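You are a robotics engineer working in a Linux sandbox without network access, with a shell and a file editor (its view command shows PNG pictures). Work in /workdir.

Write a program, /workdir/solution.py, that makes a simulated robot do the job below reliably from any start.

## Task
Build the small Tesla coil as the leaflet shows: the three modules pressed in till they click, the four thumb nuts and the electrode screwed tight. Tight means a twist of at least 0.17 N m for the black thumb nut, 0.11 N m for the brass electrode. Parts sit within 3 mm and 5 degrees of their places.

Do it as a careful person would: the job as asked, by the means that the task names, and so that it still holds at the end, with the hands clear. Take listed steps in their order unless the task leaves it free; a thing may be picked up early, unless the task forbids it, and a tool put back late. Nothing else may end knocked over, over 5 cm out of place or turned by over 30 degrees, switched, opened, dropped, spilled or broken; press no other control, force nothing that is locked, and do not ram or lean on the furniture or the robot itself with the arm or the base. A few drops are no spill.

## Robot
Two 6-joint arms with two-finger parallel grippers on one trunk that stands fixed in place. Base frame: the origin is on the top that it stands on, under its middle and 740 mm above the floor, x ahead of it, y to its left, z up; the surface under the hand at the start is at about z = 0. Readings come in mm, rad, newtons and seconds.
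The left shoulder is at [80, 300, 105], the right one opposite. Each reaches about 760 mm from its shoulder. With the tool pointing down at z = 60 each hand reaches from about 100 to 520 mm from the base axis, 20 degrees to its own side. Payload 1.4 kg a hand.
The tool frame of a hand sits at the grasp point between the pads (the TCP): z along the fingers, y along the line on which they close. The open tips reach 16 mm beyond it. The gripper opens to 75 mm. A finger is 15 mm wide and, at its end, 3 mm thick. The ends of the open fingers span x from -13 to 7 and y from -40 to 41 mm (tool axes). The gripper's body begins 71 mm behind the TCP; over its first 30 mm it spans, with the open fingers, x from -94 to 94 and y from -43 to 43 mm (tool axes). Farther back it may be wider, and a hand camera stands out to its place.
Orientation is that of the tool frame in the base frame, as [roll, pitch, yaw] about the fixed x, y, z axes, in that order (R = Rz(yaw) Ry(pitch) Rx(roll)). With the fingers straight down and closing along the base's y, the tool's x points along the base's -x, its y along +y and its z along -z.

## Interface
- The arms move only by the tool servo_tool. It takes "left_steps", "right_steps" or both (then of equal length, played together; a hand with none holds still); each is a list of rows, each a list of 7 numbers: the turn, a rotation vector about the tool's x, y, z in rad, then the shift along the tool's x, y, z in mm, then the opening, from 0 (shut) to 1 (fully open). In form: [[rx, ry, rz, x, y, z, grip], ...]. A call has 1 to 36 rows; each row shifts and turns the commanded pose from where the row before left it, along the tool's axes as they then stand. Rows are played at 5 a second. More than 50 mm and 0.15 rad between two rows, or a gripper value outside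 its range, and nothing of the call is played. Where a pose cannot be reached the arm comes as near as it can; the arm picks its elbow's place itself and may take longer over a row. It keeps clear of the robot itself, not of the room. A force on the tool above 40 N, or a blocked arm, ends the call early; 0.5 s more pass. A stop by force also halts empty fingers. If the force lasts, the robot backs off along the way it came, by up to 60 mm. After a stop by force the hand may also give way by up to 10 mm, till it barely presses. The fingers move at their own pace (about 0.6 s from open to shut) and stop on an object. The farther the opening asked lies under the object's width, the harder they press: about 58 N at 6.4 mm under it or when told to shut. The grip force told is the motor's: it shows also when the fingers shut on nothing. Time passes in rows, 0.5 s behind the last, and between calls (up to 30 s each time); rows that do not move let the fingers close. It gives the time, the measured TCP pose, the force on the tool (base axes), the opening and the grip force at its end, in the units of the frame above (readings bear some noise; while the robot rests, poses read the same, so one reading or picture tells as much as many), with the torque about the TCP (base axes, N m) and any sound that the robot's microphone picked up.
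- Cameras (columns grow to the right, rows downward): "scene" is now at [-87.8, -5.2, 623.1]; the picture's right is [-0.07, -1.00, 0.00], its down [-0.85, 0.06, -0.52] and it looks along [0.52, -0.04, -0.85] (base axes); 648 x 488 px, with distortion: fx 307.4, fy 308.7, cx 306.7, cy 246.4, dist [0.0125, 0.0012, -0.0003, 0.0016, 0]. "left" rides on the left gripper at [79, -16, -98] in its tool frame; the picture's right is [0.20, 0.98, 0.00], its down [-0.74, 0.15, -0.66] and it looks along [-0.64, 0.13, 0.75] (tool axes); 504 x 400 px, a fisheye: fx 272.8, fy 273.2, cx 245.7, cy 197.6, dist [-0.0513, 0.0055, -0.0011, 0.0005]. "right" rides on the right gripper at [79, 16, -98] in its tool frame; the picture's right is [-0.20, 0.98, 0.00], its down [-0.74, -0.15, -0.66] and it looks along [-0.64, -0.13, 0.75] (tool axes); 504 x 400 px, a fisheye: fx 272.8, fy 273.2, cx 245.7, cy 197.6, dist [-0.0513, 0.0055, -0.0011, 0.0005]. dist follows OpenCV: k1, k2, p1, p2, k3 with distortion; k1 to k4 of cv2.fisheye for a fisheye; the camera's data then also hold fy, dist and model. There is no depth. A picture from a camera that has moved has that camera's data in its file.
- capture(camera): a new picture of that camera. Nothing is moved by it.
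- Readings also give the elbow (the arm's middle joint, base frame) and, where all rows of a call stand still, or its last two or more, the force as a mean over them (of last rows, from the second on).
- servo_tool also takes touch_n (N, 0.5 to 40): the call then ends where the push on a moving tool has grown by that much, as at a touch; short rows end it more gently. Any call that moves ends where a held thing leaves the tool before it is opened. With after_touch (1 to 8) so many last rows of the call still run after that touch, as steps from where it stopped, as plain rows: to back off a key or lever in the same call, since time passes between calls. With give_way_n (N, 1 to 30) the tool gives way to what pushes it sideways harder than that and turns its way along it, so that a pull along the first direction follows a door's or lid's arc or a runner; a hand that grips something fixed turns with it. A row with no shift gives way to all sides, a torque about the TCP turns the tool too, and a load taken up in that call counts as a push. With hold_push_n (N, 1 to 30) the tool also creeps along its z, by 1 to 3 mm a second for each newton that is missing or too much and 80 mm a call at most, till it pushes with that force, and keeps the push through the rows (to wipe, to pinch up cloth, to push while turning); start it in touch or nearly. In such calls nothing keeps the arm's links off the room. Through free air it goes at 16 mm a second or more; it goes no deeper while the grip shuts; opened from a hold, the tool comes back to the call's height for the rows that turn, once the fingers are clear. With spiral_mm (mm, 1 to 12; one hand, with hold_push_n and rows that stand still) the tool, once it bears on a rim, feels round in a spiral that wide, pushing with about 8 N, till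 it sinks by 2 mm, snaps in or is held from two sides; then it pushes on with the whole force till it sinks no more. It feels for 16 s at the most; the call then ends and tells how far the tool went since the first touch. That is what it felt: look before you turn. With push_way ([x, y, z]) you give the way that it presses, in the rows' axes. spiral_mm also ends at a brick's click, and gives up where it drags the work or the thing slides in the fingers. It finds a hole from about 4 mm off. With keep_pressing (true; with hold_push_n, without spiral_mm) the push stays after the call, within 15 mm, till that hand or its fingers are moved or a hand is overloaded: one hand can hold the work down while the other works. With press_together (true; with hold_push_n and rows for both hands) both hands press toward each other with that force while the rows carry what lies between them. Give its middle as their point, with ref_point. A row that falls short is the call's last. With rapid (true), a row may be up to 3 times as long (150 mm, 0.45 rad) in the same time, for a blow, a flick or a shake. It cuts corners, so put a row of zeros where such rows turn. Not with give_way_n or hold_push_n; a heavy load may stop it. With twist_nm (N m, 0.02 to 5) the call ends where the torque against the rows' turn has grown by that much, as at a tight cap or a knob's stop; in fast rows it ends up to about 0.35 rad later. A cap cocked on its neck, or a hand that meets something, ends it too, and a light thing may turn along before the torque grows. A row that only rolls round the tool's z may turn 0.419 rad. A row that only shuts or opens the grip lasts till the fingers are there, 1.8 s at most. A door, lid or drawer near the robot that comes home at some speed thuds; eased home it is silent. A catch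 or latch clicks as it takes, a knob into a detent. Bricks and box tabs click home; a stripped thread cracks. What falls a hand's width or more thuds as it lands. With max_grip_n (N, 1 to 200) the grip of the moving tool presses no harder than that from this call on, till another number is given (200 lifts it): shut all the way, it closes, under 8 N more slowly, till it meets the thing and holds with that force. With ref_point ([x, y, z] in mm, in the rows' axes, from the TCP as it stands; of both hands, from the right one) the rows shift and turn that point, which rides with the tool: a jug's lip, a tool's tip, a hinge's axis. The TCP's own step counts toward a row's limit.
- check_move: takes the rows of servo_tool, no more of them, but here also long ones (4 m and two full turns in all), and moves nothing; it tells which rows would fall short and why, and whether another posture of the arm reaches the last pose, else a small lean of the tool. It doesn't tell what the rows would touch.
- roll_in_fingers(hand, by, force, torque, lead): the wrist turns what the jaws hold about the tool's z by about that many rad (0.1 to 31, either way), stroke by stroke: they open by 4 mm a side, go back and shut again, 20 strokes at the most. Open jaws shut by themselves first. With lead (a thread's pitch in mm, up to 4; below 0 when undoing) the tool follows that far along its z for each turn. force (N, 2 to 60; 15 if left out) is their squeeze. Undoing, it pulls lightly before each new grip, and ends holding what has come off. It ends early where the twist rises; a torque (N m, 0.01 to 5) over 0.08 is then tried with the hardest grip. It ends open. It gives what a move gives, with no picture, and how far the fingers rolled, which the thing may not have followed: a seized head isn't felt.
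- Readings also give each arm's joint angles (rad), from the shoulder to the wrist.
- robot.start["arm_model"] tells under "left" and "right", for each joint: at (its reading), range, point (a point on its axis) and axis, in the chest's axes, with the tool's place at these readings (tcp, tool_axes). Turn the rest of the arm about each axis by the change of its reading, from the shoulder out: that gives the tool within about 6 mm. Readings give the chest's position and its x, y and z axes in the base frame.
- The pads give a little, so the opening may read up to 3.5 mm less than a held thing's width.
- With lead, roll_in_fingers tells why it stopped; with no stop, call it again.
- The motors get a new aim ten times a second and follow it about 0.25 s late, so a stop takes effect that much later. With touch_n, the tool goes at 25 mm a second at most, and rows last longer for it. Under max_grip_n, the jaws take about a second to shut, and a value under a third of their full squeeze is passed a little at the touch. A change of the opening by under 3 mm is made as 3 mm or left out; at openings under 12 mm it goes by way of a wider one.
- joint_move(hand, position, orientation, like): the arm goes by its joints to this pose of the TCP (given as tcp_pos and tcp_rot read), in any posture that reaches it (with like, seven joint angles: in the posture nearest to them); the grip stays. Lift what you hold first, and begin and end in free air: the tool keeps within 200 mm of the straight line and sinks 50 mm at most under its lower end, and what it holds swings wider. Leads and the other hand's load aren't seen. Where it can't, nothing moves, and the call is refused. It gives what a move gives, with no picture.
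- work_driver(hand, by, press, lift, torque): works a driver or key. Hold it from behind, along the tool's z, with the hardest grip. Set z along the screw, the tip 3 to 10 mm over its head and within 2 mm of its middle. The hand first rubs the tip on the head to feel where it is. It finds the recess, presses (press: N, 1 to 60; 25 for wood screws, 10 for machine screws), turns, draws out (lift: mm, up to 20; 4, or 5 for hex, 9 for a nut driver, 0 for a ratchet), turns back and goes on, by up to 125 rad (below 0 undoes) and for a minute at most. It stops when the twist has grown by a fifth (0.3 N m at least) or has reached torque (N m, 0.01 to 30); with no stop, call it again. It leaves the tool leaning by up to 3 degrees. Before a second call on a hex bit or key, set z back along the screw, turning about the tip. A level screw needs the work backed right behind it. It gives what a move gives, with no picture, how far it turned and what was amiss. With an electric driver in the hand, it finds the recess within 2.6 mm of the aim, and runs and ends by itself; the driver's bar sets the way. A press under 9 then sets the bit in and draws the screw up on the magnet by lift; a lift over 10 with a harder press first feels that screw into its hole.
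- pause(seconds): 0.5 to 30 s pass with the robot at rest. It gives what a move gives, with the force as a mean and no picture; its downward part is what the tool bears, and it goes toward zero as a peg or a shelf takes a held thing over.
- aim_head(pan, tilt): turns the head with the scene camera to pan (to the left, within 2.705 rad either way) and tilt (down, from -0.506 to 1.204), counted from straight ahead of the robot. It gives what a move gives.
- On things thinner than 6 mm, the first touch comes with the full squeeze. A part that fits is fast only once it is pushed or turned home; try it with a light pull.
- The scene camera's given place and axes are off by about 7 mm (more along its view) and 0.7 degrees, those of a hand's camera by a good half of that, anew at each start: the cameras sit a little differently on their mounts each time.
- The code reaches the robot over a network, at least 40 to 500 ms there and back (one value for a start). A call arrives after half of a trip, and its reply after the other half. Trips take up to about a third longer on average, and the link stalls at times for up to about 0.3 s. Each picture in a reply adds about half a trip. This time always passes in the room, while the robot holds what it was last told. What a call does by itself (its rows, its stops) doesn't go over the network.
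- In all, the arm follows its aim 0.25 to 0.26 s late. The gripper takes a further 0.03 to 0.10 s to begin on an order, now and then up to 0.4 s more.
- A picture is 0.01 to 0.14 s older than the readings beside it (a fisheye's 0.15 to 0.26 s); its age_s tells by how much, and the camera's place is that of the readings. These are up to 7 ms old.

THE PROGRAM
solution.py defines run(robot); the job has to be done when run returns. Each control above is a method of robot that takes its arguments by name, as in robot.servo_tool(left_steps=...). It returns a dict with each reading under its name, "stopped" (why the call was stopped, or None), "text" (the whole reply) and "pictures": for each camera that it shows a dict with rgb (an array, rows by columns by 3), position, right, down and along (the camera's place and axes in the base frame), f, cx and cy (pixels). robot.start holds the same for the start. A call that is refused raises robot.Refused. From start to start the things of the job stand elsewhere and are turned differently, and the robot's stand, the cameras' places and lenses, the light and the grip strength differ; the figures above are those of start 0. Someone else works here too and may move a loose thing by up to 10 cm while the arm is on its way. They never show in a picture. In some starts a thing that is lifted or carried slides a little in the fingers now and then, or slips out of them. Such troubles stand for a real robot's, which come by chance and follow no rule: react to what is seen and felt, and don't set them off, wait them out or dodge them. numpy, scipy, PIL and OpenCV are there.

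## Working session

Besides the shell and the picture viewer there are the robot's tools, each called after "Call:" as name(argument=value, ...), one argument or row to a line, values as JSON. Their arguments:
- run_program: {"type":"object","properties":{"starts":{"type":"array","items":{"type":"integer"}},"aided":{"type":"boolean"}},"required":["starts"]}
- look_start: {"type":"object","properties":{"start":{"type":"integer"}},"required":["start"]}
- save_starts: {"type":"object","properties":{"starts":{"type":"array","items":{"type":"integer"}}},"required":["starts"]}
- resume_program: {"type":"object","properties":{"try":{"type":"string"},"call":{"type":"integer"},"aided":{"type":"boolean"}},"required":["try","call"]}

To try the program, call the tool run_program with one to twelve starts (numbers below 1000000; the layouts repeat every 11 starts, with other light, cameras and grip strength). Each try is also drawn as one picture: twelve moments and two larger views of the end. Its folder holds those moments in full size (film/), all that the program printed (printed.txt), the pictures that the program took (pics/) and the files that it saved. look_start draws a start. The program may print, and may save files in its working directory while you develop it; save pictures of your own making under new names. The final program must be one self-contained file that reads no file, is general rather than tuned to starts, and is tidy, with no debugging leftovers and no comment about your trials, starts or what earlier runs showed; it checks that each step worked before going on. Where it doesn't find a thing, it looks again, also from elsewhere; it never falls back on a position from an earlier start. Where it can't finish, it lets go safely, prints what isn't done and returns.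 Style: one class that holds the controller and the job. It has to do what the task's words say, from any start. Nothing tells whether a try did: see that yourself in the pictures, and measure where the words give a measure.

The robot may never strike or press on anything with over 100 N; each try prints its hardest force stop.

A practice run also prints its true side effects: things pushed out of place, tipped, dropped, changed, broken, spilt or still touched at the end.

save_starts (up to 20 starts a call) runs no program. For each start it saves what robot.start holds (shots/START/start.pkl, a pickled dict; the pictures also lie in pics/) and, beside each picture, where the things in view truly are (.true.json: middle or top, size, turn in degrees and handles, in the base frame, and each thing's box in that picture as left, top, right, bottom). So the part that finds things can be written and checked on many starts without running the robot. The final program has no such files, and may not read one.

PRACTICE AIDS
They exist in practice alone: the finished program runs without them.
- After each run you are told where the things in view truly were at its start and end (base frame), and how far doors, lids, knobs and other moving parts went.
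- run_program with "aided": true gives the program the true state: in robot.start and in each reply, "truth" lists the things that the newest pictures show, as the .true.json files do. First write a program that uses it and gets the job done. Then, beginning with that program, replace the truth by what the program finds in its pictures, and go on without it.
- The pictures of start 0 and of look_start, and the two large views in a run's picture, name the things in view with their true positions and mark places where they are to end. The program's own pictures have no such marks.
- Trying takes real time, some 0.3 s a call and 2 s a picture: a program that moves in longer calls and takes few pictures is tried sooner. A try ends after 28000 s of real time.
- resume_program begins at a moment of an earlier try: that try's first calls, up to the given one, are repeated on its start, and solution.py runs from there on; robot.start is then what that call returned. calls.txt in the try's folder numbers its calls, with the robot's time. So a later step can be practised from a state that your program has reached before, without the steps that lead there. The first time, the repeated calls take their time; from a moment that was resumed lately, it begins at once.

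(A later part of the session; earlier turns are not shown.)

```bash
cd /workdir; cat dev/src/a_vis.py
```

```text
"""Builds the small Tesla coil of the leaflet with two soft arms.

Every thing is a model of blocks and tubes whose edges are fitted to the pictures. One Kalman filter holds the
poses of the things, of the cameras and the errors of the arms' readings. Lengths are in mm, angles in rad.
"""
from collections import namedtuple
from contextlib import suppress
from functools import cache, lru_cache
from itertools import groupby, product
from types import SimpleNamespace

import cv2
import numpy as np
from scipy.sparse.csgraph import dijkstra
from scipy.spatial.transform import Rotation

# ---------------------------------------------------------------- frames


def frame(position=(0, 0, 0), turn=(0, 0, 0)):
    """A 4 x 4 pose from a position and a rotation vector."""
    pose = np.eye(4)
    pose[:3, :3] = cv2.Rodrigues(np.array(turn, float))[0]
    pose[:3, 3] = position
    return pose


def flat(x, y, z=0.0, yaw=0.0):
    return frame((x, y, z), (0, 0, yaw))


def inverse(pose):
    out = np.eye(4)
    out[:3, :3] = pose[:3, :3].T
    out[:3, 3] = -out[:3, :3] @ pose[:3, 3]
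    return out


def carry(pose, points):
    return np.asarray(points, float) @ pose[:3, :3].T + pose[:3, 3]


def carry_many(poses, points):
    return points @ np.swapaxes(poses[..., :3, :3], -1, -2) + poses[..., None, :3, 3]


def turn_of(pose):
    return Rotation.from_matrix(pose[:3, :3]).as_rotvec()


def yaw_of(pose):
    return np.arctan2(pose[1, 0] - pose[0, 1], pose[0, 0] + pose[1, 1])


def nudge(pose, step, about=None):
    """The pose shifted by step[:3] and turned by step[3:] about a point (its origin), in outer axes."""
    about = pose[:3, 3] if about is None else about
    return frame(about + step[:3], step[3:]) @ frame(-about) @ pose


def gap(pose, origin):
    """The step by which nudge takes origin to pose."""
    return np.r_[pose[:3, 3] - origin[:3, 3], turn_of(pose @ inverse(origin))]


def span(step):
    """The size of a step, with a turn counted by how far it moves a point 150 mm away."""
    return np.linalg.norm(step * (1, 1, 1, 150, 150, 150))


def raised(pose, height):
    return flat(0, 0, height) @ pose


def thinned(legs):
    """The poses of some legs of a way in one list, without those that lie close to the last."""
    poses = []
    for leg in legs:
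        for pose in leg[:-1]:
            if not poses or span(gap(pose, poses[-1]) * (1, 1, 1, 2, 2, 2)) > 20:
                poses.append(pose)
        poses.append(leg[-1])
    return poses


def cross_matrix(v):
    return np.array([(0, -v[2], v[1]), (v[2], 0, -v[0]), (-v[1], v[0], 0)])


def wrap(angle):
    return (angle + np.pi) % (2 * np.pi) - np.pi


def unit(vectors):
    return vectors / (np.linalg.norm(vectors, axis=-1, keepdims=True) + 1e-12)


# ---------------------------------------------------------------- solids

# A solid's colour may be a pair: that of its other faces and that of those which look up, as with shiny metal.
Block = namedtuple("Block", "corners colour")
Tube = namedtuple("Tube", "x y z0 z1 radius bore colour")
Ring = namedtuple("Ring", Tube._fields)  # the torus that fills such a tube
BLOCK_FACES = np.array([(0, 3, 2, 1), (4, 5, 6, 7), (0, 1, 5, 4), (1, 2, 6, 5), (2, 3, 7, 6), (3, 0, 4, 7)])
BLOCK_EDGES = np.array([(k + s, (k + 1) % 4 + s) for s in (0, 4) for k in range(4)] + [(k, k + 4) for k in range(4)])
TABLE, WALL = np.array((100.0, 132.0, 113.0)), np.array((225.0, 222.0, 220.0))
WORK_AREA = np.array([(-40, -700), (680, 700)])
UNSEEN = (np.nan,) * 3  # the colour of a solid that hides things but gives no edges


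def wedge(z0, low, z1, high, colour):
    """A block between two level rectangles, each (x0, x1, y0, y1)."""
    corners = [(r[i], r[j], z) for z, r in ((z0, low), (z1, high)) for i, j in ((0, 2), (1, 2), (1, 3), (0, 3))]
    return Block(np.array(corners, float), colour)


def box(x, y, z0, z1, length, width, colour):
    rect = (x - length / 2, x + length / 2, y - width / 2, y + width / 2)
    return wedge(z0, rect, z1, rect, colour)


def placed(solid, pose):
    """A solid of an upright body, in the frame in which that body has this pose."""
    if isinstance(solid, Block):
        return solid._replace(corners=carry(pose, solid.corners))
    x, y, z = carry(pose, (solid.x, solid.y, 0))
    return solid._replace(x=x, y=y, z0=solid.z0 + z, z1=solid.z1 + z)


def shape(*solids, pitch=0.0):
    """Packs blocks and tubes for ray casting; pitch is that of a pattern which repeats along x."""
    blocks = [s for s in solids if isinstance(s, Block)]
    tubes, rings = ([s for s in solids if isinstance(s, sort)] for sort in (Tube, Ring))
    corners = np.array([b.corners for b in blocks]).reshape(-1, 8, 3)
    quads = corners[:, BLOCK_FACES]
    normals = unit(np.cross(quads[:, :, 2] - quads[:, :, 0], quads[:, :, 3] - quads[:, :, 1]))
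    sizes = np.array([t[:6] for t in tubes + rings], float).reshape(-1, 6)
    ends = [corners.reshape(-1, 3)] + [[(x - r, y - r, z0), (x + r, y + r, z1)] for x, y, z0, z1, r, _ in sizes]
    low, high = np.vstack(ends).min(0), np.vstack(ends).max(0)
    return SimpleNamespace(corners=corners, normals=normals, offsets=(normals * quads.mean(2)).sum(-1), rounds=sizes,
                           tubes=sizes[:len(tubes)], rings=sizes[len(tubes):],
                           colours=np.array([np.broadcast_to(s.colour, (2, 3)) for s in blocks + tubes + rings], float),
                           low=low, high=high, middle=(low + high) / 2, reach=np.linalg.norm(high - low) / 2 + 1,
                           cloud=None, pitch=pitch, solids=solids)


def distance_to(body, points):
    """About how far points in the body's frame lie outside it (below 0: inside)."""
    parts = []
    if len(body.corners):
        parts.append((points @ body.normals.reshape(-1, 3).T - body.offsets.ravel()).reshape(len(points), -1, 6).max(2))
    if len(body.rounds):
        x, y, z0, z1, radius, bore = body.rounds.T
        out = np.hypot(points[:, :1] - x, points[:, 1:2] - y)
        height = np.maximum(z0 - points[:, 2:], points[:, 2:] - z1)
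        parts.append(np.maximum(np.maximum(out - radius, np.where(bore > 0, bore - out, -np.inf)), height))
    return np.hstack(parts).min(1)


def distance_between(first, first_pose, second, second_pose, enough=30.0):
    """About how far apart two bodies are; anything over enough is told as enough."""
    least = enough
    relative = inverse(first_pose) @ second_pose
    if np.linalg.norm(carry(relative, second.middle) - first.middle) > first.reach + second.reach + enough:
        return least
    for solid, other, pose in ((first, second, relative), (second, first, inverse(relative))):
        if other.cloud is None:
            other.cloud = outline(other, np.array((500.0, 0, 0)), max(3.0, other.reach / 16))[0]
        points = carry(pose, other.cloud)
        points = points[((points > solid.low - least) & (points < solid.high + least)).all(1)]
        if len(points):
            least = min(least, distance_to(solid, points).min())
    return least


def cast_shape(body, eye, rays):
    """For rays from the eye (in the body's frame): distance to the body, the solid that is met and its normal."""
    count = np.arange(len(rays))
    distances, normals = [], []
    if len(body.corners):
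        slope = np.einsum("nk,bfk->nbf", rays, body.normals) + 1e-12
        times = (body.offsets - body.normals @ eye) / slope
        entries = np.where(slope < 0, times, -np.inf)
        entry, leave = entries.max(2), np.where(slope > 0, times, np.inf).min(2)
        distances.append(np.where((entry < leave) & (entry > 0), entry, np.inf))
        normals.append(body.normals[np.arange(len(body.corners)), entries.argmax(2)])
    if len(body.tubes):
        x, y, z0, z1, radius, bore = body.tubes.T
        ex, ey = eye[0] - x, eye[1] - y
        dx, dy, dz = rays[:, :1], rays[:, 1:2], rays[:, 2:] + 1e-12
        level = dx * dx + dy * dy + 1e-12
        nearest = -(ex * dx + ey * dy) / level
        miss = ex * ex + ey * ey - nearest * nearest * level
        outer = np.sqrt(np.maximum(radius * radius - miss, 0) / level)
        inner = np.sqrt(np.maximum(bore * bore - miss, 0) / level)
        cap_in = np.minimum((z0 - eye[2]) / dz, (z1 - eye[2]) / dz)
        cap_out = np.maximum((z0 - eye[2]) / dz, (z1 - eye[2]) / dz)
        entry, leave = np.maximum(nearest - outer, cap_in), np.minimum(nearest + outer, cap_out)
        in_bore = np.abs(entry - nearest) < inner
        entry = np.where(in_bore, nearest + inner, entry)
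        distances.append(np.where((entry < leave) & (entry > 0), entry, np.inf))
        on_cap = entry == cap_in
        wall = unit(np.stack([ex + entry * dx, ey + entry * dy, 0 * entry], -1)) * np.where(in_bore, -1, 1)[..., None]
        normals.append(np.where(on_cap[..., None], -np.sign(dz)[..., None] * np.array((0, 0, 1)), wall))
    for x, y, z0, z1, radius, bore in body.rings:
        start = eye - (x, y, (z0 + z1) / 2)
        far = np.full((len(rays), 1), max(np.linalg.norm(start) - radius, 0))
        for _ in range(30):
            points = start + far * rays
            out = points - (radius + bore) / 2 * unit(points * (1, 1, 0))
            left = np.linalg.norm(out, axis=1, keepdims=True) - (z1 - z0) / 2 + 0.1
            far = np.minimum(far + left, 1e4)
        distances.append(np.where(left < 0.05, far, np.inf))
        normals.append(unit(out)[:, None])
    distances, normals = np.hstack(distances), np.hstack(normals)
    first = distances.argmin(1)
    return distances[count, first], first, normals[count, first]


def cast(scene, eye, rays):
    """Distance, shaded colour and owner (-1: none) of what the rays meet in a list of (shape, pose)."""
    distance, owner = np.full(len(rays), np.inf), np.full(len(rays), -1)
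    ground = eye[:2] + rays[:, :2] * eye[2] / np.maximum(-rays[:, 2:], 1e-3)
    colour = np.where(((ground > WORK_AREA[0] - 60) & (ground < WORK_AREA[1] + 60)).all(1, keepdims=True), TABLE, WALL)
    for index, (body, pose) in enumerate(scene):
        toward = carry(pose, body.middle) - eye
        near = np.flatnonzero(toward @ toward - np.maximum(rays @ toward, 0) ** 2 < body.reach ** 2)
        if len(near):
            far, solid, normal = cast_shape(body, carry(inverse(pose), eye), rays[near] @ pose[:3, :3])
            hit = far < distance[near]
            upward = np.maximum(normal[hit] @ pose[2, :3], 0)
            distance[near[hit]], owner[near[hit]] = far[hit], index
            colour[near[hit]] = body.colours[solid[hit], 1 * (upward > 0.6)] * (0.6 + 0.4 * upward[:, None])
    return distance, colour, owner


def outline(body, eye, spacing):
    """Points and tangents along a body's edges and silhouettes, in its own frame."""
    points, tangents = [], []
    lines = [pair for corners in body.corners for pair in corners[BLOCK_EDGES]]
    for x, y, z0, z1, radius, bore in body.tubes:
        for r in (radius, bore):
            angle = np.linspace(0, 2 * np.pi, int(6.28 * r / spacing) + 8, endpoint=False)
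            for z in (z0, z1) if r else ():
                points.append(np.c_[x + r * np.cos(angle), y + r * np.sin(angle), z + 0 * angle])
                tangents.append(np.c_[-np.sin(angle), np.cos(angle), 0 * angle])
        away = np.hypot(eye[0] - x, eye[1] - y)
        for side in (-1, 1) if away > radius else ():
            angle = np.arctan2(eye[1] - y, eye[0] - x) + side * np.arccos(radius / away)
            lines.append(np.array([(x + radius * np.cos(angle), y + radius * np.sin(angle), z) for z in (z0, z1)]))
    for (x, y, z0, z1, radius, bore), side in product(body.rings, (-1, 1)):
        angle = np.linspace(0, 2 * np.pi, int(6.28 * radius / spacing), endpoint=False)
        outward, thick = np.c_[np.cos(angle), np.sin(angle), 0 * angle], (z1 - z0) / 2
        core = (x, y, z0 + thick) + (radius - thick) * outward
        out, up = ((eye - core) * outward).sum(1), eye[2] - core[:, 2]
        graze = (np.arctan2(up, out) + side * np.arccos(thick / np.maximum(np.hypot(out, up), thick)))[:, None]
        points.append(core + thick * (np.cos(graze) * outward + np.sin(graze) * (0, 0, 1)))
        tangents.append(unit(np.gradient(points[-1], axis=0)))
    for start, end in lines:
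        count = int(np.linalg.norm(end - start) / spacing - 0.13)
        if count:
            points.append(start + (end - start) * ((np.arange(count) + 1) / (count + 1))[:, None])
            tangents.append(np.tile(unit(end - start), (count, 1)))
    return np.vstack(points), np.vstack(tangents)


# ---------------------------------------------------------------- pictures


Shot = namedtuple("Shot", "view camera scene clutter")  # a picture, the camera's pose, what is known in it and what is not


def make_view(picture):
    """A picture with its lens and told pose; the colours are balanced on the table's green."""
    rgb = picture["rgb"].astype(np.float32)
    red, green, blue = cv2.split(cv2.blur(rgb, (5, 5)))
    table = (green > 1.2 * red) & (green > 1.08 * blue) & (green > 45)
    if table.sum() > 3000:
        rgb *= np.clip(TABLE / np.median(rgb[table], axis=0), 0.6, 2.4).astype(np.float32)
    pose = np.eye(4)
    pose[:3, :3] = Rotation.from_matrix(np.array([picture[k] for k in ("right", "down", "along")]).T).as_matrix()
    pose[:3, 3] = picture["position"]
    hues = np.dstack([tint(rgb), 1 - greenness(rgb)]).astype(np.float32)
    return SimpleNamespace(rgb=rgb, hues=hues, pose=pose, focal=np.array([picture["f"], picture["fy"]]), slopes={},
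                           centre=np.array([picture["cx"], picture["cy"]]), dist=np.array(picture["dist"]),
                           fisheye=picture["model"] == "fisheye")


def project(view, points):
    """Pixels of points given in the camera's frame."""
    x, y, z = np.moveaxis(points, -1, 0)
    k = view.dist
    if view.fisheye:
        radius = np.hypot(x, y) + 1e-12
        angle = np.minimum(np.arctan2(radius, z), 1.5)
        a = angle * angle
        scale = angle * (1 + a * (k[0] + a * (k[1] + a * (k[2] + a * k[3])))) / radius
        u, v = x * scale, y * scale
    else:
        x, y = x / np.maximum(z, 1), y / np.maximum(z, 1)
        a = x * x + y * y
        scale = 1 + a * (k[0] + a * (k[1] + a * k[4]))
        u = x * scale + 2 * k[2] * x * y + k[3] * (a + 2 * x * x)
        v = y * scale + k[2] * (a + 2 * y * y) + 2 * k[3] * x * y
    return np.stack([u, v], -1) * view.focal + view.centre


def sight_lines(view, pixels):
    """Unit rays through pixels, in the camera's frame."""
    plain = (np.array(pixels, float).reshape(-1, 1, 2) - view.centre) / view.focal
    undistort = cv2.fisheye.undistortPoints if view.fisheye else cv2.undistortPoints
    plain = undistort(plain, np.eye(3), view.dist).reshape(-1, 2)
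    return unit(np.c_[plain, np.ones(len(plain))])


def in_picture(view, pixels, margin=3):
    height, width = view.rgb.shape[:2]
    inside = ((pixels >= margin) & (pixels < (width - 1 - margin, height - 1 - margin))).all(-1)
    if view.fisheye:
        inside &= np.linalg.norm((pixels - view.centre) / view.focal, axis=-1) < 0.97
< truncated lines 321-322 >
def read_at(image, pixels):
    grid = pixels.reshape(-1, pixels.shape[-2], 2).astype(np.float32)
    image = np.atleast_3d(image)
    values = [cv2.remap(image[..., k:k + 4], grid, None, cv2.INTER_LINEAR) for k in range(0, image.shape[2], 4)]
    return np.dstack(values).reshape(*pixels.shape[:-1], -1)


def contrast(step, level):
    """A colour step against the local level, with a change of hue counting more than one of brightness."""
    relative = 150 * step / (level + 25)
    return 1.6 * (relative - 0.6 * relative.mean(-1, keepdims=True))


def slopes(view, blur):
    """Colour gradients along the picture's columns and rows, scaled so that a step reads about its height."""
    if blur not in view.slopes:
        smooth, level = (cv2.GaussianBlur(view.rgb, (0, 0), sigma) for sigma in (blur, blur + 2.5))
        gain = 2.5 * np.hypot(blur, 1.1) / 8
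        view.slopes[blur] = [contrast(cv2.Sobel(smooth, -1, dx, 1 - dx, scale=gain), level) for dx in (1, 0)]
    return view.slopes[blur]


def visible_edges(view, camera, scene, index, sparse=1.0):
    """The edge points of scene[index] that the camera should see, with the colour step across each."""
    body, pose = scene[index]
    eye = camera[:3, 3]
    pixel = np.linalg.norm(carry(pose, body.middle) - eye) / view.focal[0]
    points, tangents = outline(body, carry(inverse(pose), eye), sparse * np.clip(body.reach / 14, 1.5 * pixel, 4 * pixel))
    keep = in_picture(view, project(view, carry(inverse(camera) @ pose, points)))
    points, tangents = points[keep], tangents[keep]
    sight = carry(pose, points) - eye
    distance = np.linalg.norm(sight, axis=1)
    rays = unit(sight)
    across = np.cross(tangents @ pose[:3, :3].T, rays)
    keep = (cast(scene, eye, rays)[0] > distance - 0.4) & (np.linalg.norm(across, axis=1) > 0.25)
    points, distance, rays, across = points[keep], distance[keep], rays[keep], unit(across[keep])
    sides = [cast(scene, eye, unit(rays + across * reach / view.focal[0])) for reach in (0.9, -0.9, 3.0, -3.0)]
    step = contrast(sides[0][1] - sides[1][1], (sides[0][1] + sides[1][1]) / 2)
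    keep = np.linalg.norm(step, axis=1) > 22
    for far, colour, owner in sides:
        keep &= ((owner == index) | (far > distance - 6)) & np.isfinite(colour[:, 0])
    narrow = np.maximum(*[np.linalg.norm(sides[k][1] - sides[k + 2][1], axis=1) for k in (0, 1)]) > 22
    shading = np.linalg.norm(unit(sides[0][1]) - unit(sides[1][1]), axis=1) < 1e-6
    return SimpleNamespace(points=points[keep], across=across[keep] @ pose[:3, :3], step=step[keep],
                           trust=np.where(shading, 0.3, np.where(narrow, 0.4, 1.0))[keep])


def edge_pixels(view, edges, poses):
    """Pixels and picture normals of the edge points for one or many poses of the body in the camera's frame."""
    points = carry_many(poses, edges.points)
    pixels = project(view, points)
    across = edges.across @ np.swapaxes(poses[..., :3, :3], -1, -2)
    along = project(view, points + 0.01 * np.cross(across, unit(points))) - pixels
    return pixels, unit(along[..., ::-1] * (-1, 1))


def edge_match(view, edges, pixels, normals, blur):
    """From 0 to 1 for each edge point: how well the picture shows the expected colour step there."""
    by_x, by_y = (read_at(image, pixels) for image in slopes(view, blur))
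    seen = ((by_x * normals[..., :1] + by_y * normals[..., 1:]) * unit(edges.step)).sum(-1)
    whole = np.sqrt((by_x * by_x + by_y * by_y).sum(-1))
    size = np.linalg.norm(edges.step, axis=1)
    match = np.maximum(seen / (whole + 2), 0) ** 3 * np.tanh(whole / (0.3 * size + 8))
    return match * in_picture(view, pixels, 1)


def find_edges(view, edges, pose, reach):
    """Seeks each edge along its normal; gives the pixels found, the normals and a weight for each."""
    pixels, normals = edge_pixels(view, edges, pose)
    offsets = np.arange(-reach - 1, reach + 1.01, 0.5)
    probes = pixels[:, None] + offsets[:, None] * normals[:, None]
    by_x, by_y = (read_at(image, probes) for image in slopes(view, 0.6))
    normal, colour = normals[:, None], unit(edges.step)[:, None]
    seen = np.maximum(((by_x * normal[..., :1] + by_y * normal[..., 1:]) * colour).sum(-1), 0)
    whole = np.sqrt((by_x * by_x + by_y * by_y).sum(-1))
    left, middle, right = seen[:, :-2], seen[:, 1:-1], seen[:, 2:]
    size = np.linalg.norm(edges.step, axis=1)[:, None]
    quality = (middle / (whole[:, 1:-1] + 2)) ** 2 * np.tanh(middle / (0.3 * size + 8))
    quality *= (middle >= left) & (middle > right)
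    best = (quality * np.exp(-0.5 * (offsets[1:-1] / (0.7 * reach)) ** 2)).argmax(1)
    row = np.arange(len(best))
    left, middle, right = left[row, best], middle[row, best], right[row, best]
    offset = offsets[1:-1][best] + 0.25 * (right - left) / np.maximum(2 * middle - left - right, 1e-3)
    weight = quality[row, best] ** 2 * edges.trust
    return pixels + (offset * (weight > 0))[:, None] * normals, normals, weight


def visible_faces(view, camera, scene, index):
    """Points on scene[index] that the camera should see and can tell from the table, with their tints."""
    (body, pose), eye = scene[index], camera[:3, 3]
    rays = unit(carry(pose, np.random.default_rng(0).uniform(body.low, body.high, (160, 3))) - eye)
    far, colours, owner = cast(scene, eye, rays)
    keep = (owner == index) & (greenness(colours) < 0.5) & in_picture(view, project(view, rays @ camera[:3, :3]))
    return SimpleNamespace(points=carry(inverse(pose), eye + rays[keep] * far[keep, None]), tints=tint(colours[keep]))


def likeness(seen, tints, tolerance=0.35):
    """From 0 to 1: how far pixels, given as a tint and a weight, have these tints."""
    return seen[..., 3] * np.exp(-((seen[..., :3] - tints) ** 2).sum(-1) / (2 * tolerance ** 2))


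def nudged_many(pose, steps, about=None):
    """The pose nudged by each of many steps."""
    about = pose[:3, 3] if about is None else about
    poses, turns = np.tile(pose, (len(steps), 1, 1)), Rotation.from_rotvec(steps[:, 3:]).as_matrix()
    poses[:, :3, :3], poses[:, :3, 3] = turns @ pose[:3, :3], about + steps[:, :3] + turns @ (pose[:3, 3] - about)
    return poses


def fit_body(view, camera, scene, index, spread):
    """Fits scene[index] to the picture, given the covariance of its pose as seen from the camera.

    Gives the step to the best pose, how well its edges match there and how well its colours fill it (0 to 1), and
    the picture's evidence on the step as an information matrix and vector; or None if too little of it is in sight.
    """
    body, origin = scene[index]
    to_camera, scene = inverse(camera), list(scene)
    values, axes = np.linalg.eigh(spread)
    root = axes * np.sqrt(np.maximum(values, 0))
    random, best = np.random.default_rng(0), np.zeros(6)

    def edges_at(draw, sparse=1.0):
        scene[index] = (body, nudge(origin, root @ draw))
        return visible_edges(view, camera, scene, index, sparse)

    def rate(draws, blur):
        poses, faces = to_camera @ nudged_many(origin, draws @ root.T), visible_faces(view, camera, scene, index)
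        match = edge_match(view, edges, *edge_pixels(view, edges, poses), blur) @ edges.trust / edges.trust.sum()
        if len(faces.points) < 8:
            return match, match
        return match, likeness(read_at(view.hues, project(view, carry_many(poses, faces.points))), faces.tints).mean(1)

    def pick(draws, blur):
        return draws[(sum(rate(draws, blur)) - 0.002 * (draws ** 2).sum(1)).argmax()]

    edges = edges_at(best, 1.6)
    if len(edges.points) < 8:
        return None
    probes = edge_pixels(view, edges, to_camera @ nudged_many(origin, np.vstack([best, 0.1 * root.T])))
    swing = 10 * np.sqrt((((probes[0][1:] - probes[0][0]) * probes[1][0]).sum(-1) ** 2).sum(0).mean())
    size = body.reach * view.focal[0] / np.linalg.norm(carry(origin, body.middle) - camera[:3, 3])
    scale, count = 1.4, 900 if swing > 4 else 300
    while swing * scale > 0.9:
        blur = float(np.clip(round(min(swing * scale / 3, size / 6)), 1, 4))
        best = pick(np.vstack([best, best + scale * random.normal(size=(count, 6))]), blur)
        scale, count, edges = scale / 2.5, 250, edges_at(best, 1.6)
        if len(edges.points) < 8:
            return None
    for reach, hop in ((2.5, False), (2.0, True), (1.5, False)) if body.pitch else ((2.5, False), (1.5, False)):
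        if hop:  # a pattern that repeats also fits some pitches aside
            shifts = np.outer(np.arange(-2, 3), np.r_[body.pitch * scene[index][1][:3, 0], 0, 0, 0])
            best = pick(best + shifts @ np.linalg.pinv(root).T, 0.6)
        edges = edges_at(best)
        if len(edges.points) < 8:
            return None
        found, normals, weight = find_edges(view, edges, to_camera @ scene[index][1], reach)
        for _ in range(3):
            step = root @ best
            steps = step + np.vstack([np.zeros(6), 1e-4 * np.eye(6)])
            misses = ((edge_pixels(view, edges, to_camera @ nudged_many(origin, steps))[0] - found) * normals).sum(-1)
            # The seventh unknown is the glow by which bright faces seem to spread over dark ones.
            slope = np.c_[((misses[1:] - misses[0]) / 1e-4).T, np.sign(edges.step.sum(1))]
            weighted = slope.T * weight / (1 + (misses[0] / (0.4 * reach)) ** 2) ** 2 / 0.8 ** 2
            matrix, vector = weighted @ slope, weighted @ (slope[:, :6] @ step - misses[0])
            glow = matrix[:6, 6] / (matrix[6, 6] + 1 / 0.2 ** 2)
            matrix, vector = matrix[:6, :6] - np.outer(glow, matrix[6, :6]), vector[:6] - glow * vector[6]
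            best = np.linalg.solve(root.T @ matrix @ root + np.eye(6), root.T @ vector)
    (match,), (fill,) = rate(best[None], 0.6)
    return SimpleNamespace(step=root @ best, match=match, fill=fill, count=edges.trust.sum(), strain=np.linalg.norm(best),
                           matrix=matrix, vector=vector)


def owners_of(view, camera, scene, coarse):
    """For each pixel, to within so many: the colour and the owner of what it should show."""
    height, width = view.rgb.shape[:2]
    pixels = np.stack(np.meshgrid(*[np.arange((coarse - 1) / 2, size, coarse) for size in (width, height)]), -1)
    _, colours, owner = cast(scene, camera[:3, 3], sight_lines(view, pixels) @ camera[:3, :3].T)
    return [image.reshape(*pixels.shape[:2], *image.shape[1:]).repeat(coarse, 0).repeat(coarse, 1)[:height, :width]
            for image in (colours, owner)]


def clutter_of(view, camera, scene, bearers=(), colour=TABLE):
    """For each pixel: its tint; how far it shows something that is neither table nor in the scene, or something of
    the given colour on one of the scene's bearers; and 1 where such a thing could be seen."""
    expected, owner = owners_of(view, camera, scene, 2)
    inside = in_picture(view, np.stack(np.meshgrid(*map(np.arange, owner.shape[::-1])), -1))
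    free, borne = cv2.erode(np.uint8(owner < 0), np.ones((3, 3))) * inside, np.isin(owner, bearers) * inside
    odd = likeness(view.hues, tint(np.array(colour))) - likeness(view.hues, tint(np.nan_to_num(expected))) > 0.15
    odd = cv2.morphologyEx(np.uint8(odd * borne), cv2.MORPH_OPEN, np.ones((3, 3)))
    return np.dstack([view.hues[..., :3], free * view.hues[..., 3] + odd, free + borne]).astype(np.float32)


def cover(shots, body, pose, sigmas):
    """Shifts a body to where it covers clutter of its own colours best; gives how well (0 to 1) and the pose."""
    random, probes = np.random.default_rng(0), []
    for view, camera, _, _ in shots:
        eye = camera[:3, 3]
        margin = 6 * np.linalg.norm(pose[:3, 3] - eye) / view.focal[0] + body.reach / 10
        points = random.uniform(body.low - margin, body.high + margin, (320, 3))
        rays = unit(carry(pose, points) - eye)
        _, colours, owner = cast([(body, pose)], eye, rays)
        blurred = unit(rays + 1.6 / view.focal[0] * np.vstack([camera[:3, :2].T, -camera[:3, :2].T])[:, None])
        around = (cast([(body, pose)], eye, blurred.reshape(-1, 3))[2].reshape(4, -1) < 0).all(0) & (owner < 0)
        inside = (owner == 0) & (greenness(colours) < 0.5)
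        probes.append((points, inside, around, tint(colours[inside])))
    for scale, count in ((1, 90), (0.3, 40)):
        poses, score = nudged_many(pose, random.normal(size=(count, 6)) * sigmas * scale, carry(pose, body.middle)), 0
        for (view, camera, _, clutter), (points, inside, around, tints) in zip(shots, probes):
            seen = read_at(clutter, project(view, carry_many(inverse(camera) @ poses, points)))
            covered = likeness(seen[:, inside], tints).sum(1) / np.maximum(seen[:, inside, 4].sum(1), 0.7 * inside.sum() + 1)
            score += covered * (1 - seen[:, around, 3].mean(1)) ** 1.5 / len(shots)
        pose = poses[score.argmax()]
    return score.max(), pose


def fit_to_all(shots, body, pose, sigmas):
    """Fits a body to several pictures; gives the mean of how well they show it, the weight of that and the pose."""
    spread, fits = np.diag(np.square(sigmas)), []
    for view, camera, scene, _ in shots * 2:
        fit = fit_body(view, camera, scene + [(body, pose)], len(scene), spread)
        fits.append((fit.match, fit.count) if fit else (0, 0))
        if fit:
            pose = nudge(pose, fit.step)
            spread = np.linalg.inv(np.linalg.inv(spread) + fit.matrix) + np.diag(np.square((1, 1, 1, 0.02, 0.02, 0.02)))
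    match, count = np.array(fits[len(shots):]).T
    return match.mean(), (match - 0.15) @ count, pose


def pin_evidence(shot, body, pose, count, length, width):
    """How many of the pins under a module show as dots in a picture, less how many should and do not."""
    view, camera, scene, _ = shot
    row = np.linspace(-1, 1, 2 * count + 1) * length / 2 * count / (count - 1)
    points = carry(pose, [[(x, side * width / 2, 1.6) for x in row] for side in (-1, 1)])
    sight = (points[:, 1::2] - camera[:3, 3]).reshape(-1, 3)
    pixels = project(view, carry(inverse(camera), points))
    shown = cast(scene + [(body, pose)], camera[:3, 3], unit(sight))[0] > np.linalg.norm(sight, axis=1)
    shown &= (np.linalg.norm(pixels[:, 2::2] - pixels[:, :-2:2], axis=-1) > 4).ravel()
    colours = read_at(view.rgb, pixels)
    sides = (colours[:, :-2:2], colours[:, 2::2])
    dots = np.min([np.linalg.norm(colours[:, 1::2] - side, axis=-1) / (side.mean(-1) + 25) for side in sides], axis=0)
    return (2 * np.tanh(dots.ravel() / 0.15) - 1)[shown].sum()


def greenness(colours):
    """From 0 to 1: how much colours look like the table's, in light or shade."""
    return np.exp(-((tint(colours) - tint(TABLE))[..., :2] ** 2).sum(-1) ** 2 / 0.17 ** 4)


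def tint(colours):
    """Colours as two hue ratios and a lightly weighted brightness."""
    red, green, blue = np.moveaxis(np.log(np.maximum(colours, 0) + 14.0), -1, 0)
    return np.stack([np.tanh(red - green), np.tanh(blue - green), 0.1 * (red + green + blue)], -1)
```

```bash
cd /workdir; cat dev/src/b_parts.py
```

```text
# ---------------------------------------------------------------- the kit

WHITE, GREY, BLACK, STEEL = (225, 225, 222), (140, 143, 152), (45, 45, 47), (270, 268, 262)
YELLOW, BLUE, RED, BROWN = (205, 170, 32), (45, 95, 195), (205, 55, 50), (135, 77, 52)
SLATE, BRASS, COPPER, WOOD = (70, 82, 112), (150, 120, 48), (240, 130, 60), (165, 130, 82)
MIRROR, CHROME = (95, 125, 105), (205, 205, 205)
RODS = [(74, 59), (-74, 59), (74, -59), (-74, -59)]
ROD_TOP, PLATE_TOP, SOCKET_FLOOR, SOCKET_RIM = 81.0, 14.0, 21.0, 27.5
SOCKETS = {"driver": (0, -34), "tank": (34, 16), "bridge": (-32, 16)}
PITCH = 1.0
HOVER, STAND_OFF = 22.0, 85.0  # how far a hand stays over a thing, or beside it, before it closes in
PEGS = [(0, -75), (0, -25), (0, 25), (0, 75)]


def socket(name, length, width, colour):
    x, y = SOCKETS[name]
    walls = [box(x + side * (length / 2 - 1.35), y, 17, SOCKET_RIM, 2.7, width, colour) for side in (-1, 1)]
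    walls += [box(x, y + side * (width / 2 - 1.35), 17, SOCKET_RIM, length, 2.7, colour) for side in (-1, 1)]
    return *walls, box(x, y, 17, SOCKET_FLOOR, length - 3, width - 3, tuple(0.7 * np.array(colour)))


def rod(z0, z1, radius, colour, x=0, y=0):
    return Tube(x, y, z0, z1, radius, 0, colour)


def spot(z, radius, colour, x=0, y=0):
    """A hole as it looks from above."""
    return rod(z - 0.1, z + 0.05, radius, colour, x, y)


def kind(solids, colour, radius, height, turn=0.0, widths=(), band=(0, 0), count=1, pitch=0.0):
    """A kind of thing: its model; its main colour over that radius at that height; the turn after which it looks
    the same (0: round); its widths along x and y where it is gripped, and the heights between which that is."""
    body = shape(*solids, pitch=pitch)
    return SimpleNamespace(body=body, colour=colour, radius=radius, height=height, turn=turn, widths=widths,
                           tips=band[0], top=band[1], rise=body.high[2] - band[0] + HOVER, count=count)


KINDS = {
    "base": kind([box(0, 0, 4, PLATE_TOP, 180, 150, SLATE), box(0, 0, 13, 17.2, 124, 104, (35, 35, 35)),
                  box(0, -64, 13, 14.2, 56.6, 13.6, YELLOW), *socket("bridge", 52, 36, GREY),
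                  *socket("tank", 46, 28, YELLOW), *socket("driver", 36, 26, BLUE),
                  *[rod(62, ROD_TOP, 2.9, STEEL, *at) for at in RODS],
                  *[rod(PLATE_TOP, 62, 2.9, (105, 130, 140), *at) for at in RODS]], SLATE, 100, 14, 2 * np.pi),
    "deck": kind([box(0, 0, 0, 5.2, 180, 150, BROWN), *[spot(5.2, 3.4, (35, 28, 22), *at) for at in RODS],
                  rod(5, 11, 22.5, WHITE), rod(11, 31, 15.7, WHITE)], BROWN, 90, 5, np.pi, (31.4, 31.4), (13.5, 31)),
    "rack": kind([box(0, 0, 0, 10, 44, 200, WOOD), *[rod(10, 22, 2.6, WOOD, *at) for at in PEGS]], WOOD, 60, 10, np.pi),
    "toroid": kind([Ring(0, 0, 0, 28, 52, 24, CHROME), rod(13, 15, 24.5, CHROME), spot(15, 3.2, (10, 10, 10))],
                   (190, 190, 188), 50, 20, 0, (28, 28), (5, 15)),
    "secondary": kind([rod(0, 8.5, 18.7, WHITE), rod(8.5, 108.8, 18.7, COPPER), rod(108.8, 120.2, 18.7, WHITE),
                       rod(120.2, 144.3, 2.7, STEEL)], (170, 85, 30), 25, 60, 0, (37.5, 37.5), (78, 112)),
    "primary": kind([Tube(0, 0, 0, 34, 25.2, 22.9, WHITE), Tube(0, 0, 7, 27.6, 28.2, 25.2, RED)],
                    (150, 30, 30), 28, 17, 0, (56.5, 56.5), (11, 27.6)),
    "tank": kind([box(0, 0, 4, 34, 40, 22, YELLOW)], (190, 160, 25), 20, 22, np.pi, (40, 22), (17, 34)),
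    "driver": kind([box(0, 0, 4, 26, 30, 20, BLUE)], (25, 70, 170), 16, 17, np.pi, (30, 20), (14, 26)),
    "bridge": kind([box(0, 0, 4, 14, 46, 30, ((22, 22, 22), (70, 70, 72))), box(0, 0, 14, 16, 46.8, 30, (MIRROR, CHROME)),
                    box(0, 0, 16, 33.9, 45.9, 29.8, ((50, 66, 56), (60, 60, 62))),
                    *[box(5.65 * k, 0, 16, 34, 1.6, 30, (MIRROR, CHROME)) for k in range(-4, 5)]],
                   (110, 112, 115), 22, 26, np.pi, (46, 30), (17, 34), pitch=5.65),
    "insulator": kind([rod(0, 48, 9, WHITE), *[spot(z, 3.2, (50, 48, 45)) for z in (0.05, 48)]],
                      (190, 190, 185), 11, 30, 0, (18, 18), (28, 48), 4),
    "electrode": kind([rod(0, 23.6, 8.8, BRASS), rod(23.6, 38, 1.9, (220, 165, 45)), rod(38, 42.5, 4, (220, 165, 45))],
                      (115, 90, 22), 11, 17, 0, (18, 18), (11, 23.6)),
    "collar": kind([rod(0, 12, 11, BRASS), spot(12, 3.7, (30, 25, 10))], (140, 108, 28), 11, 9, 0, (22, 22), (1.5, 12)),
    "nut": kind([rod(0, 3.7, 8.3, (58, 58, 60)), rod(3.7, 13.1, 12, (58, 58, 60)), spot(13.1, 2.9, (8, 8, 8))],
                (40, 40, 42), 13, 9, 0, (24.4, 24.4), (3.5, 13.2), 4),
    "leaflet": kind([wedge(0, (-210, 210, -96, 96), 265, (-210, 210, -1, 1), (330, 328, 315))], (205, 203, 195), 130, 130, np.pi),
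}
PINS = {"driver": (5, 24, 14), "tank": (6, 34, 16), "bridge": (7, 40, 24)}  # pins in a row, its length, the gap between rows
BEARERS = ("base", "deck", "rack")
REVERSIBLE = ("insulator", "primary", "collar")
# The ways in which things come to lie when they fall, in quarter turns about x and y.
TOPPLES = {**dict.fromkeys(SOCKETS, ((1, 0), (0, 1), (2, 0))), "nut": ((0, 1), (2, 0)),
           **dict.fromkeys((*REVERSIBLE, "secondary", "electrode"), ((0, 1),))}
NAMES = ["leaflet"] + [name if spec.count == 1 else f"{name} {k + 1}"
                       for name, spec in KINDS.items() if name != "leaflet" for k in range(spec.count)]


def kind_of(name):
    return name.split()[0]


@cache
def rests(kind_name):
    """The poses in which a kind of thing can rest on a level top with its middle over the origin, upright first."""
    body = KINDS[kind_name].body
    turns = [frame(turn=np.pi / 2 * np.r_[quarters, 0]) for quarters in TOPPLES.get(kind_name, ())]
    return [np.eye(4)] + [raised(turn, abs(turn[2, :3]) @ (body.high - body.middle)) @ frame(-body.middle) for turn in turns]


def headings(kind_name, rest, stride):
    """The turns about the vertical, a stride apart, in which a thing that rests so looks different."""
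    return np.arange(0, 6.28 if abs(rest[2, 2]) < 0.5 else KINDS[kind_name].turn or stride, stride)


def upright(pose):
    return pose[2, 2] > 0.85


def flipped(name, pose):
    return pose @ frame((0, 0, KINDS[kind_of(name)].body.high[2]), (np.pi, 0, 0))


def alike(name, pose):
    """The poses in which a thing looks as it does in this one; a round one that lies has its y axis level in them."""
    turn = KINDS[kind_of(name)].turn
    if turn or abs(pose[2, 2]) > 0.85:
        return [pose @ flat(0, 0, 0, spin) for spin in np.arange(0, 6.28, turn or np.pi / 12)]
    ends = [pose, flipped(name, pose)] if kind_of(name) in REVERSIBLE else [pose]
    return [end @ flat(0, 0, 0, np.arctan2(end[2, 1], end[2, 0]) + spin) for end in ends for spin in (0, np.pi)]


def spun_like(name, pose, model):
    """Of all poses in which a thing looks as it does in this one, that nearest to the model."""
    if kind_of(name) in REVERSIBLE and pose[:3, 2] @ model[:3, 2] < 0:
        pose = flipped(name, pose)
    turn, spin = KINDS[kind_of(name)].turn, yaw_of(inverse(pose) @ model)
    return pose @ flat(0, 0, 0, turn * round(spin / turn) if turn else spin)


def levelled(name, pose, model):
    """A thing's pose, brought to the height and the tilt of a model."""
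    model = spun_like(name, model, pose)
    return nudge(model, gap(pose, model) * (1, 1, 0, 0, 0, 1))


# A seat: where a kind of thing goes on its parent; how far over it the foot meets the parent; how far over it the
# thing rests before it is screwed down, and the twist to which that is done.
Seat = namedtuple("Seat", "kind parent local entry thread twist step", defaults=(0.0, 0.0, None))
SEATS = [seat._replace(step=step) for step, seat in enumerate([
    *[Seat(name, "base", flat(*at, 17.6), 10) for name, at in SOCKETS.items()],
    *[Seat("insulator", "base", flat(*at, PLATE_TOP), ROD_TOP - PLATE_TOP) for at in RODS],
    Seat("deck", "base", flat(0, 0, 62), ROD_TOP - 62),
    *[Seat("nut", "base", flat(*at, 67), ROD_TOP - 67, 6, 0.34) for at in RODS],
    Seat("primary", "deck", flat(0, 0, 5.2), 25.8),
    Seat("secondary", "deck", flat(0, 0, 11), 20),
    Seat("collar", "secondary", flat(0, 0, 120.5), 24),
    Seat("toroid", "secondary", flat(0, 0, 119.5), 12),
    Seat("electrode", "secondary", flat(0, 0, 134.5), 10, 4, 0.22),
])]
STORE = [Seat("insulator", "rack", flat(*peg, 10), 12) for peg in PEGS]

# ---------------------------------------------------------------- the robot

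HANDS = ("left", "right")
DOWN = frame(turn=(0, np.pi, 0))
FULL_OPENING, FINGER_LENGTH = 75.0, 17.5


@lru_cache(200)
def fingers(opening):
    """The two fingers in the tool's frame, with the gripper's body behind them."""
    solids = [wedge(-101, (-94, 12, -80, 80), -62, (-70, 8, -80, 80), UNSEEN)]
    for side in (-1, 1):
        tip, knuckle, middle, root = [
            (x0, 5.5, *sorted((side * (opening / 2 + inner), side * (opening / 2 + outer))))
            for x0, inner, outer in ((-6.1, 0, 3.26), (-22.9, 0.36, 4.66), (-54.5, 2.6, 18.8), (-70, 4, 30))]
        solids += [wedge(-2.8, knuckle, 16, tip, BLACK), wedge(-38, middle, -2.8, knuckle, BLACK),
                   wedge(-62, root, -38, middle, UNSEEN)]
    return shape(*solids)


def wrist_and_camera(side):
    """What else a hand can bump with, in the tool's frame."""
    return shape(rod(-200, -100, 38, UNSEEN, -44), box(85, -17 * side, -125, -86, 40, 36, UNSEEN),
                 box(30, -12 * side, -135, -105, 80, 26, UNSEEN))


def tool_turn(yaw, lean):
    """Fingers down and closing along y, then leant toward x, then turned about the vertical."""
    return flat(0, 0, 0, yaw) @ frame(turn=(0, -lean, 0)) @ DOWN


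def read_arm(model, chest):
    """Link lengths and joint ranges of an arm, for the angles of arm_angles."""
    joints = [0, 1, 3, 4, 5, 6]
    points, axes = np.array(model["point"])[joints] + chest, np.array(model["axis"])[joints]
    tool = np.eye(4)
    tool[:3, :3], tool[:3, 3] = np.array(model["tool_axes"]).T, np.array(model["tcp"]) + chest
    wrist = points[5] + axes[5] * (axes[5] @ (points[4] - points[5]))
    arm = SimpleNamespace(foot=np.r_[points[0, :2], points[1, 2]], offset=np.hypot(*(points[1] - points[0])[:2]),
                          upper=np.linalg.norm(points[2] - points[1]), fore=np.linalg.norm(points[3] - points[2]),
                          drop=np.linalg.norm(wrist - points[3]), wrist=carry(inverse(tool), wrist))
    angles = arm_angles(arm, tool)
    signs = np.sign([axis @ link[:3, k] for axis, link, k in zip(axes, arm_links(arm, angles), JOINT_AXES)])
    ends = (np.array(model["range"])[joints] - np.array(model["at"])[joints, None]) * signs[:, None] + angles[:, None]
    arm.low, arm.high = ends.min(1), ends.max(1)
    return arm


JOINT_AXES = (2, 1, 1, 1, 0, 2)


def arm_links(arm, angles):
    """The frames at the six joints and the tool's frame; at zero angles the arm points straight up."""
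    shifts = (arm.foot, (arm.offset, 0, 0), (0, 0, arm.upper), (0, 0, arm.fore), (0, 0, arm.drop), (0, 0, 0))
    links = [np.eye(4)]
    for shift, axis, angle in zip(shifts, JOINT_AXES, angles):
        links.append(links[-1] @ frame(shift, np.eye(3)[axis] * angle))
    return links[1:] + [links[-1] @ frame(-arm.wrist)]


def arm_angles(arm, tool):
    """The joint angles (elbow up) that give a tool pose; the elbow's is 0 where the arm is too short."""
    wrist = carry(tool, arm.wrist) - arm.foot
    swing = np.arctan2(wrist[1], wrist[0])
    turned = flat(0, 0, 0, -swing)[:3, :3] @ tool[:3, :3]
    pitch = np.arctan2(turned[0, 2], turned[2, 2]) % (2 * np.pi)
    tilt, roll = -np.arcsin(np.clip(turned[1, 2], -1, 1)), np.arctan2(turned[1, 0], turned[1, 1])
    out, up = np.hypot(*wrist[:2]) - arm.offset - arm.drop * np.sin(pitch), wrist[2] - arm.drop * np.cos(pitch)
    elbow = np.arccos(np.clip((out * out + up * up - arm.upper ** 2 - arm.fore ** 2) / (2 * arm.upper * arm.fore), -1, 1))
    shoulder = np.arctan2(out, up) - np.arctan2(arm.fore * np.sin(elbow), arm.upper + arm.fore * np.cos(elbow))
    return np.array([swing, shoulder, elbow, pitch - shoulder - elbow, tilt, roll])


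def joint_room(arm, angles):
    """How far the nearest joint is from its end, or the elbow from being stretched."""
    return min((angles - arm.low).min(), (arm.high - angles).min(), (angles[2] - 0.3) / 2)


def detours(arm, start, end):
    """Postures by which an arm may go round things between two others: higher, leant outward or drawn back."""
    random = np.random.default_rng(0)
    for share in (0, 0.25, 0.5, 0.75, 1):
        tool = arm_links(arm, start + share * (end - start))[-1]
        across = np.cross(unit((tool[:3, 3] - arm.foot) * (1, 1, 0)), (0, 0, 1))
        for k in range(50 if 0 < share < 1 else 80):
            rise = 260 * random.uniform(0.2, 1) ** 2
            shift = np.r_[random.normal(size=2) * rise * random.uniform(0, 0.5), rise]
            shift = shift if k % 5 else shift / 3 - rise * tool[:3, 2]
            via = arm_angles(arm, nudge(tool, np.r_[shift, across * random.uniform(0, 0.1 + rise / 220)]))
            if joint_room(arm, via) > 0.04:
                yield via


MAST = shape(rod(0, 47, 46, UNSEEN), box(0, 0, 47, 65, 68, 70, UNSEEN), rod(65, 100, 31, UNSEEN),
             wedge(100, (-34, 26, -26, 26), 420, (-140, -92, -22, 22), UNSEEN))
COLUMN = shape(rod(0, 90, 40, UNSEEN), rod(90, 160, 50, UNSEEN), box(0, 0, 0, 6, 76, 204, UNSEEN))
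UPPER_ARM = shape(rod(-25, 300, 40, UNSEEN))
FOREARM = shape(box(-20, 0, -35, 270, 100, 76, UNSEEN))
WRIST = shape(box(-10, 0, -40, 110, 130, 84, UNSEEN))
TABLE_TOP = shape(box(300, 0, -60, 0, 1400, 2000, UNSEEN))
JOINT_LEVERS = np.array((350, 350, 350, 220, 180, 100))
RESTS = [(280, 300, 420, 0, 1.35), (230, 160, 420, -0.7, 1.35), (250, 345, 420, 0.2, 1.35)]  # x, y, z, yaw, lean
OUTLOOKS = [(-0.9, 0), (0, 0), (0.9, 0), (-1.3, -1.2), (0.3, -1.4), (-0.3, 1.4), (1.2, 1.2)]  # an arm's swing and its hand's roll


# A grip: the tool's pose in the thing's frame, the width gripped, the opening with which to come, and a cost.
Grip = namedtuple("Grip", "tool width opening cost")


def ring_grips():
    """Grips across the toroid's tube, tilted so that the outer finger gets under it and the inner clears the plate."""
    for side, tilt, lean in product((-1, 1), np.radians((20, 26)), np.radians((-10, 0, 10, 20, 30))):
        turn = frame(turn=(side * tilt, 0, 0)) @ tool_turn(0, lean)
        overlap = min((14 * abs(turn[2, 1]) - 6 * abs(turn[2, 0]) - 1.2) / -turn[2, 2], 4)
        yield Grip(flat(0, -38 * side, 14) @ turn @ flat(0, 0, overlap - FINGER_LENGTH), 28, 41, 4 / overlap + abs(lean))


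@cache
def grips(kind_name):
    """The ways to hold a kind of thing."""
    if kind_name == "toroid":
        return list(ring_grips())
    spec, found = KINDS[kind_name], []
    yaws = np.arange(0, np.pi, np.pi / (6 if kind_name == "deck" else 2)) if spec.turn else [0.0]
    for yaw, lean in product(yaws, np.radians((-24, -12, 0, 10, 20, 30, 40))):
        height = spec.tips + FINGER_LENGTH * np.cos(lean) + 6 * abs(np.sin(lean))
        touch = (16 + np.clip((height - spec.top) / np.cos(lean), -16, 12)) / 2  # the middle of the pads' touch, along z
        width = spec.widths[int(abs(np.cos(yaw)) > 0.7)]
        found.append(Grip(flat(0, 0, height, yaw) @ flat(-touch * np.sin(lean), 0) @ tool_turn(0, lean), width,
                          min(width + 22, FULL_OPENING), 2 * abs(lean) + 0.3 * (width > min(spec.widths))))
    return found


@cache
def slanting_grips(kind_name):
    """Grips from all sides for a toppled thing, with the fingertips past its middle and short of what it lies on."""
    spec, found = KINDS[kind_name], []
    low, high = spec.body.low, spec.body.high
    ways = [(np.eye(4), spec.widths[1], 0), (frame(turn=(np.pi / 2, 0, 0)), high[2] - low[2] / 2, 2)]
    ways += [(flat(0, 0, 0, np.pi / 2), spec.widths[0], 0)] * bool(spec.turn)
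    for (way, width, cost), quarter, lean in product(ways, range(4), (0, 18, 36, 45, 54, 72)):
        turn = way @ tool_turn(0, np.radians(90 * quarter + lean))
        wide, along = turn[:3, 0], turn[:3, 2]
        height = high[2] if cost else low[2] + spec.top - np.clip(1.5 * along[2], -1, 1) * (spec.tips - low[2])
        middle = np.array((0, 0, height / 2))
        room = np.where(along > 0, high - middle, middle - low * (1, 1, 0)) - 6 * np.abs(wide) - 3
        depth = min(12, *(room / np.maximum(np.abs(along), 1e-9))[np.abs(along) > 0.5])
        if width < 60 and depth > 1:
            found.append(Grip(frame(middle) @ turn @ flat(0, 0, depth - FINGER_LENGTH), width, min(width + 22, FULL_OPENING), cost))
    return found
```

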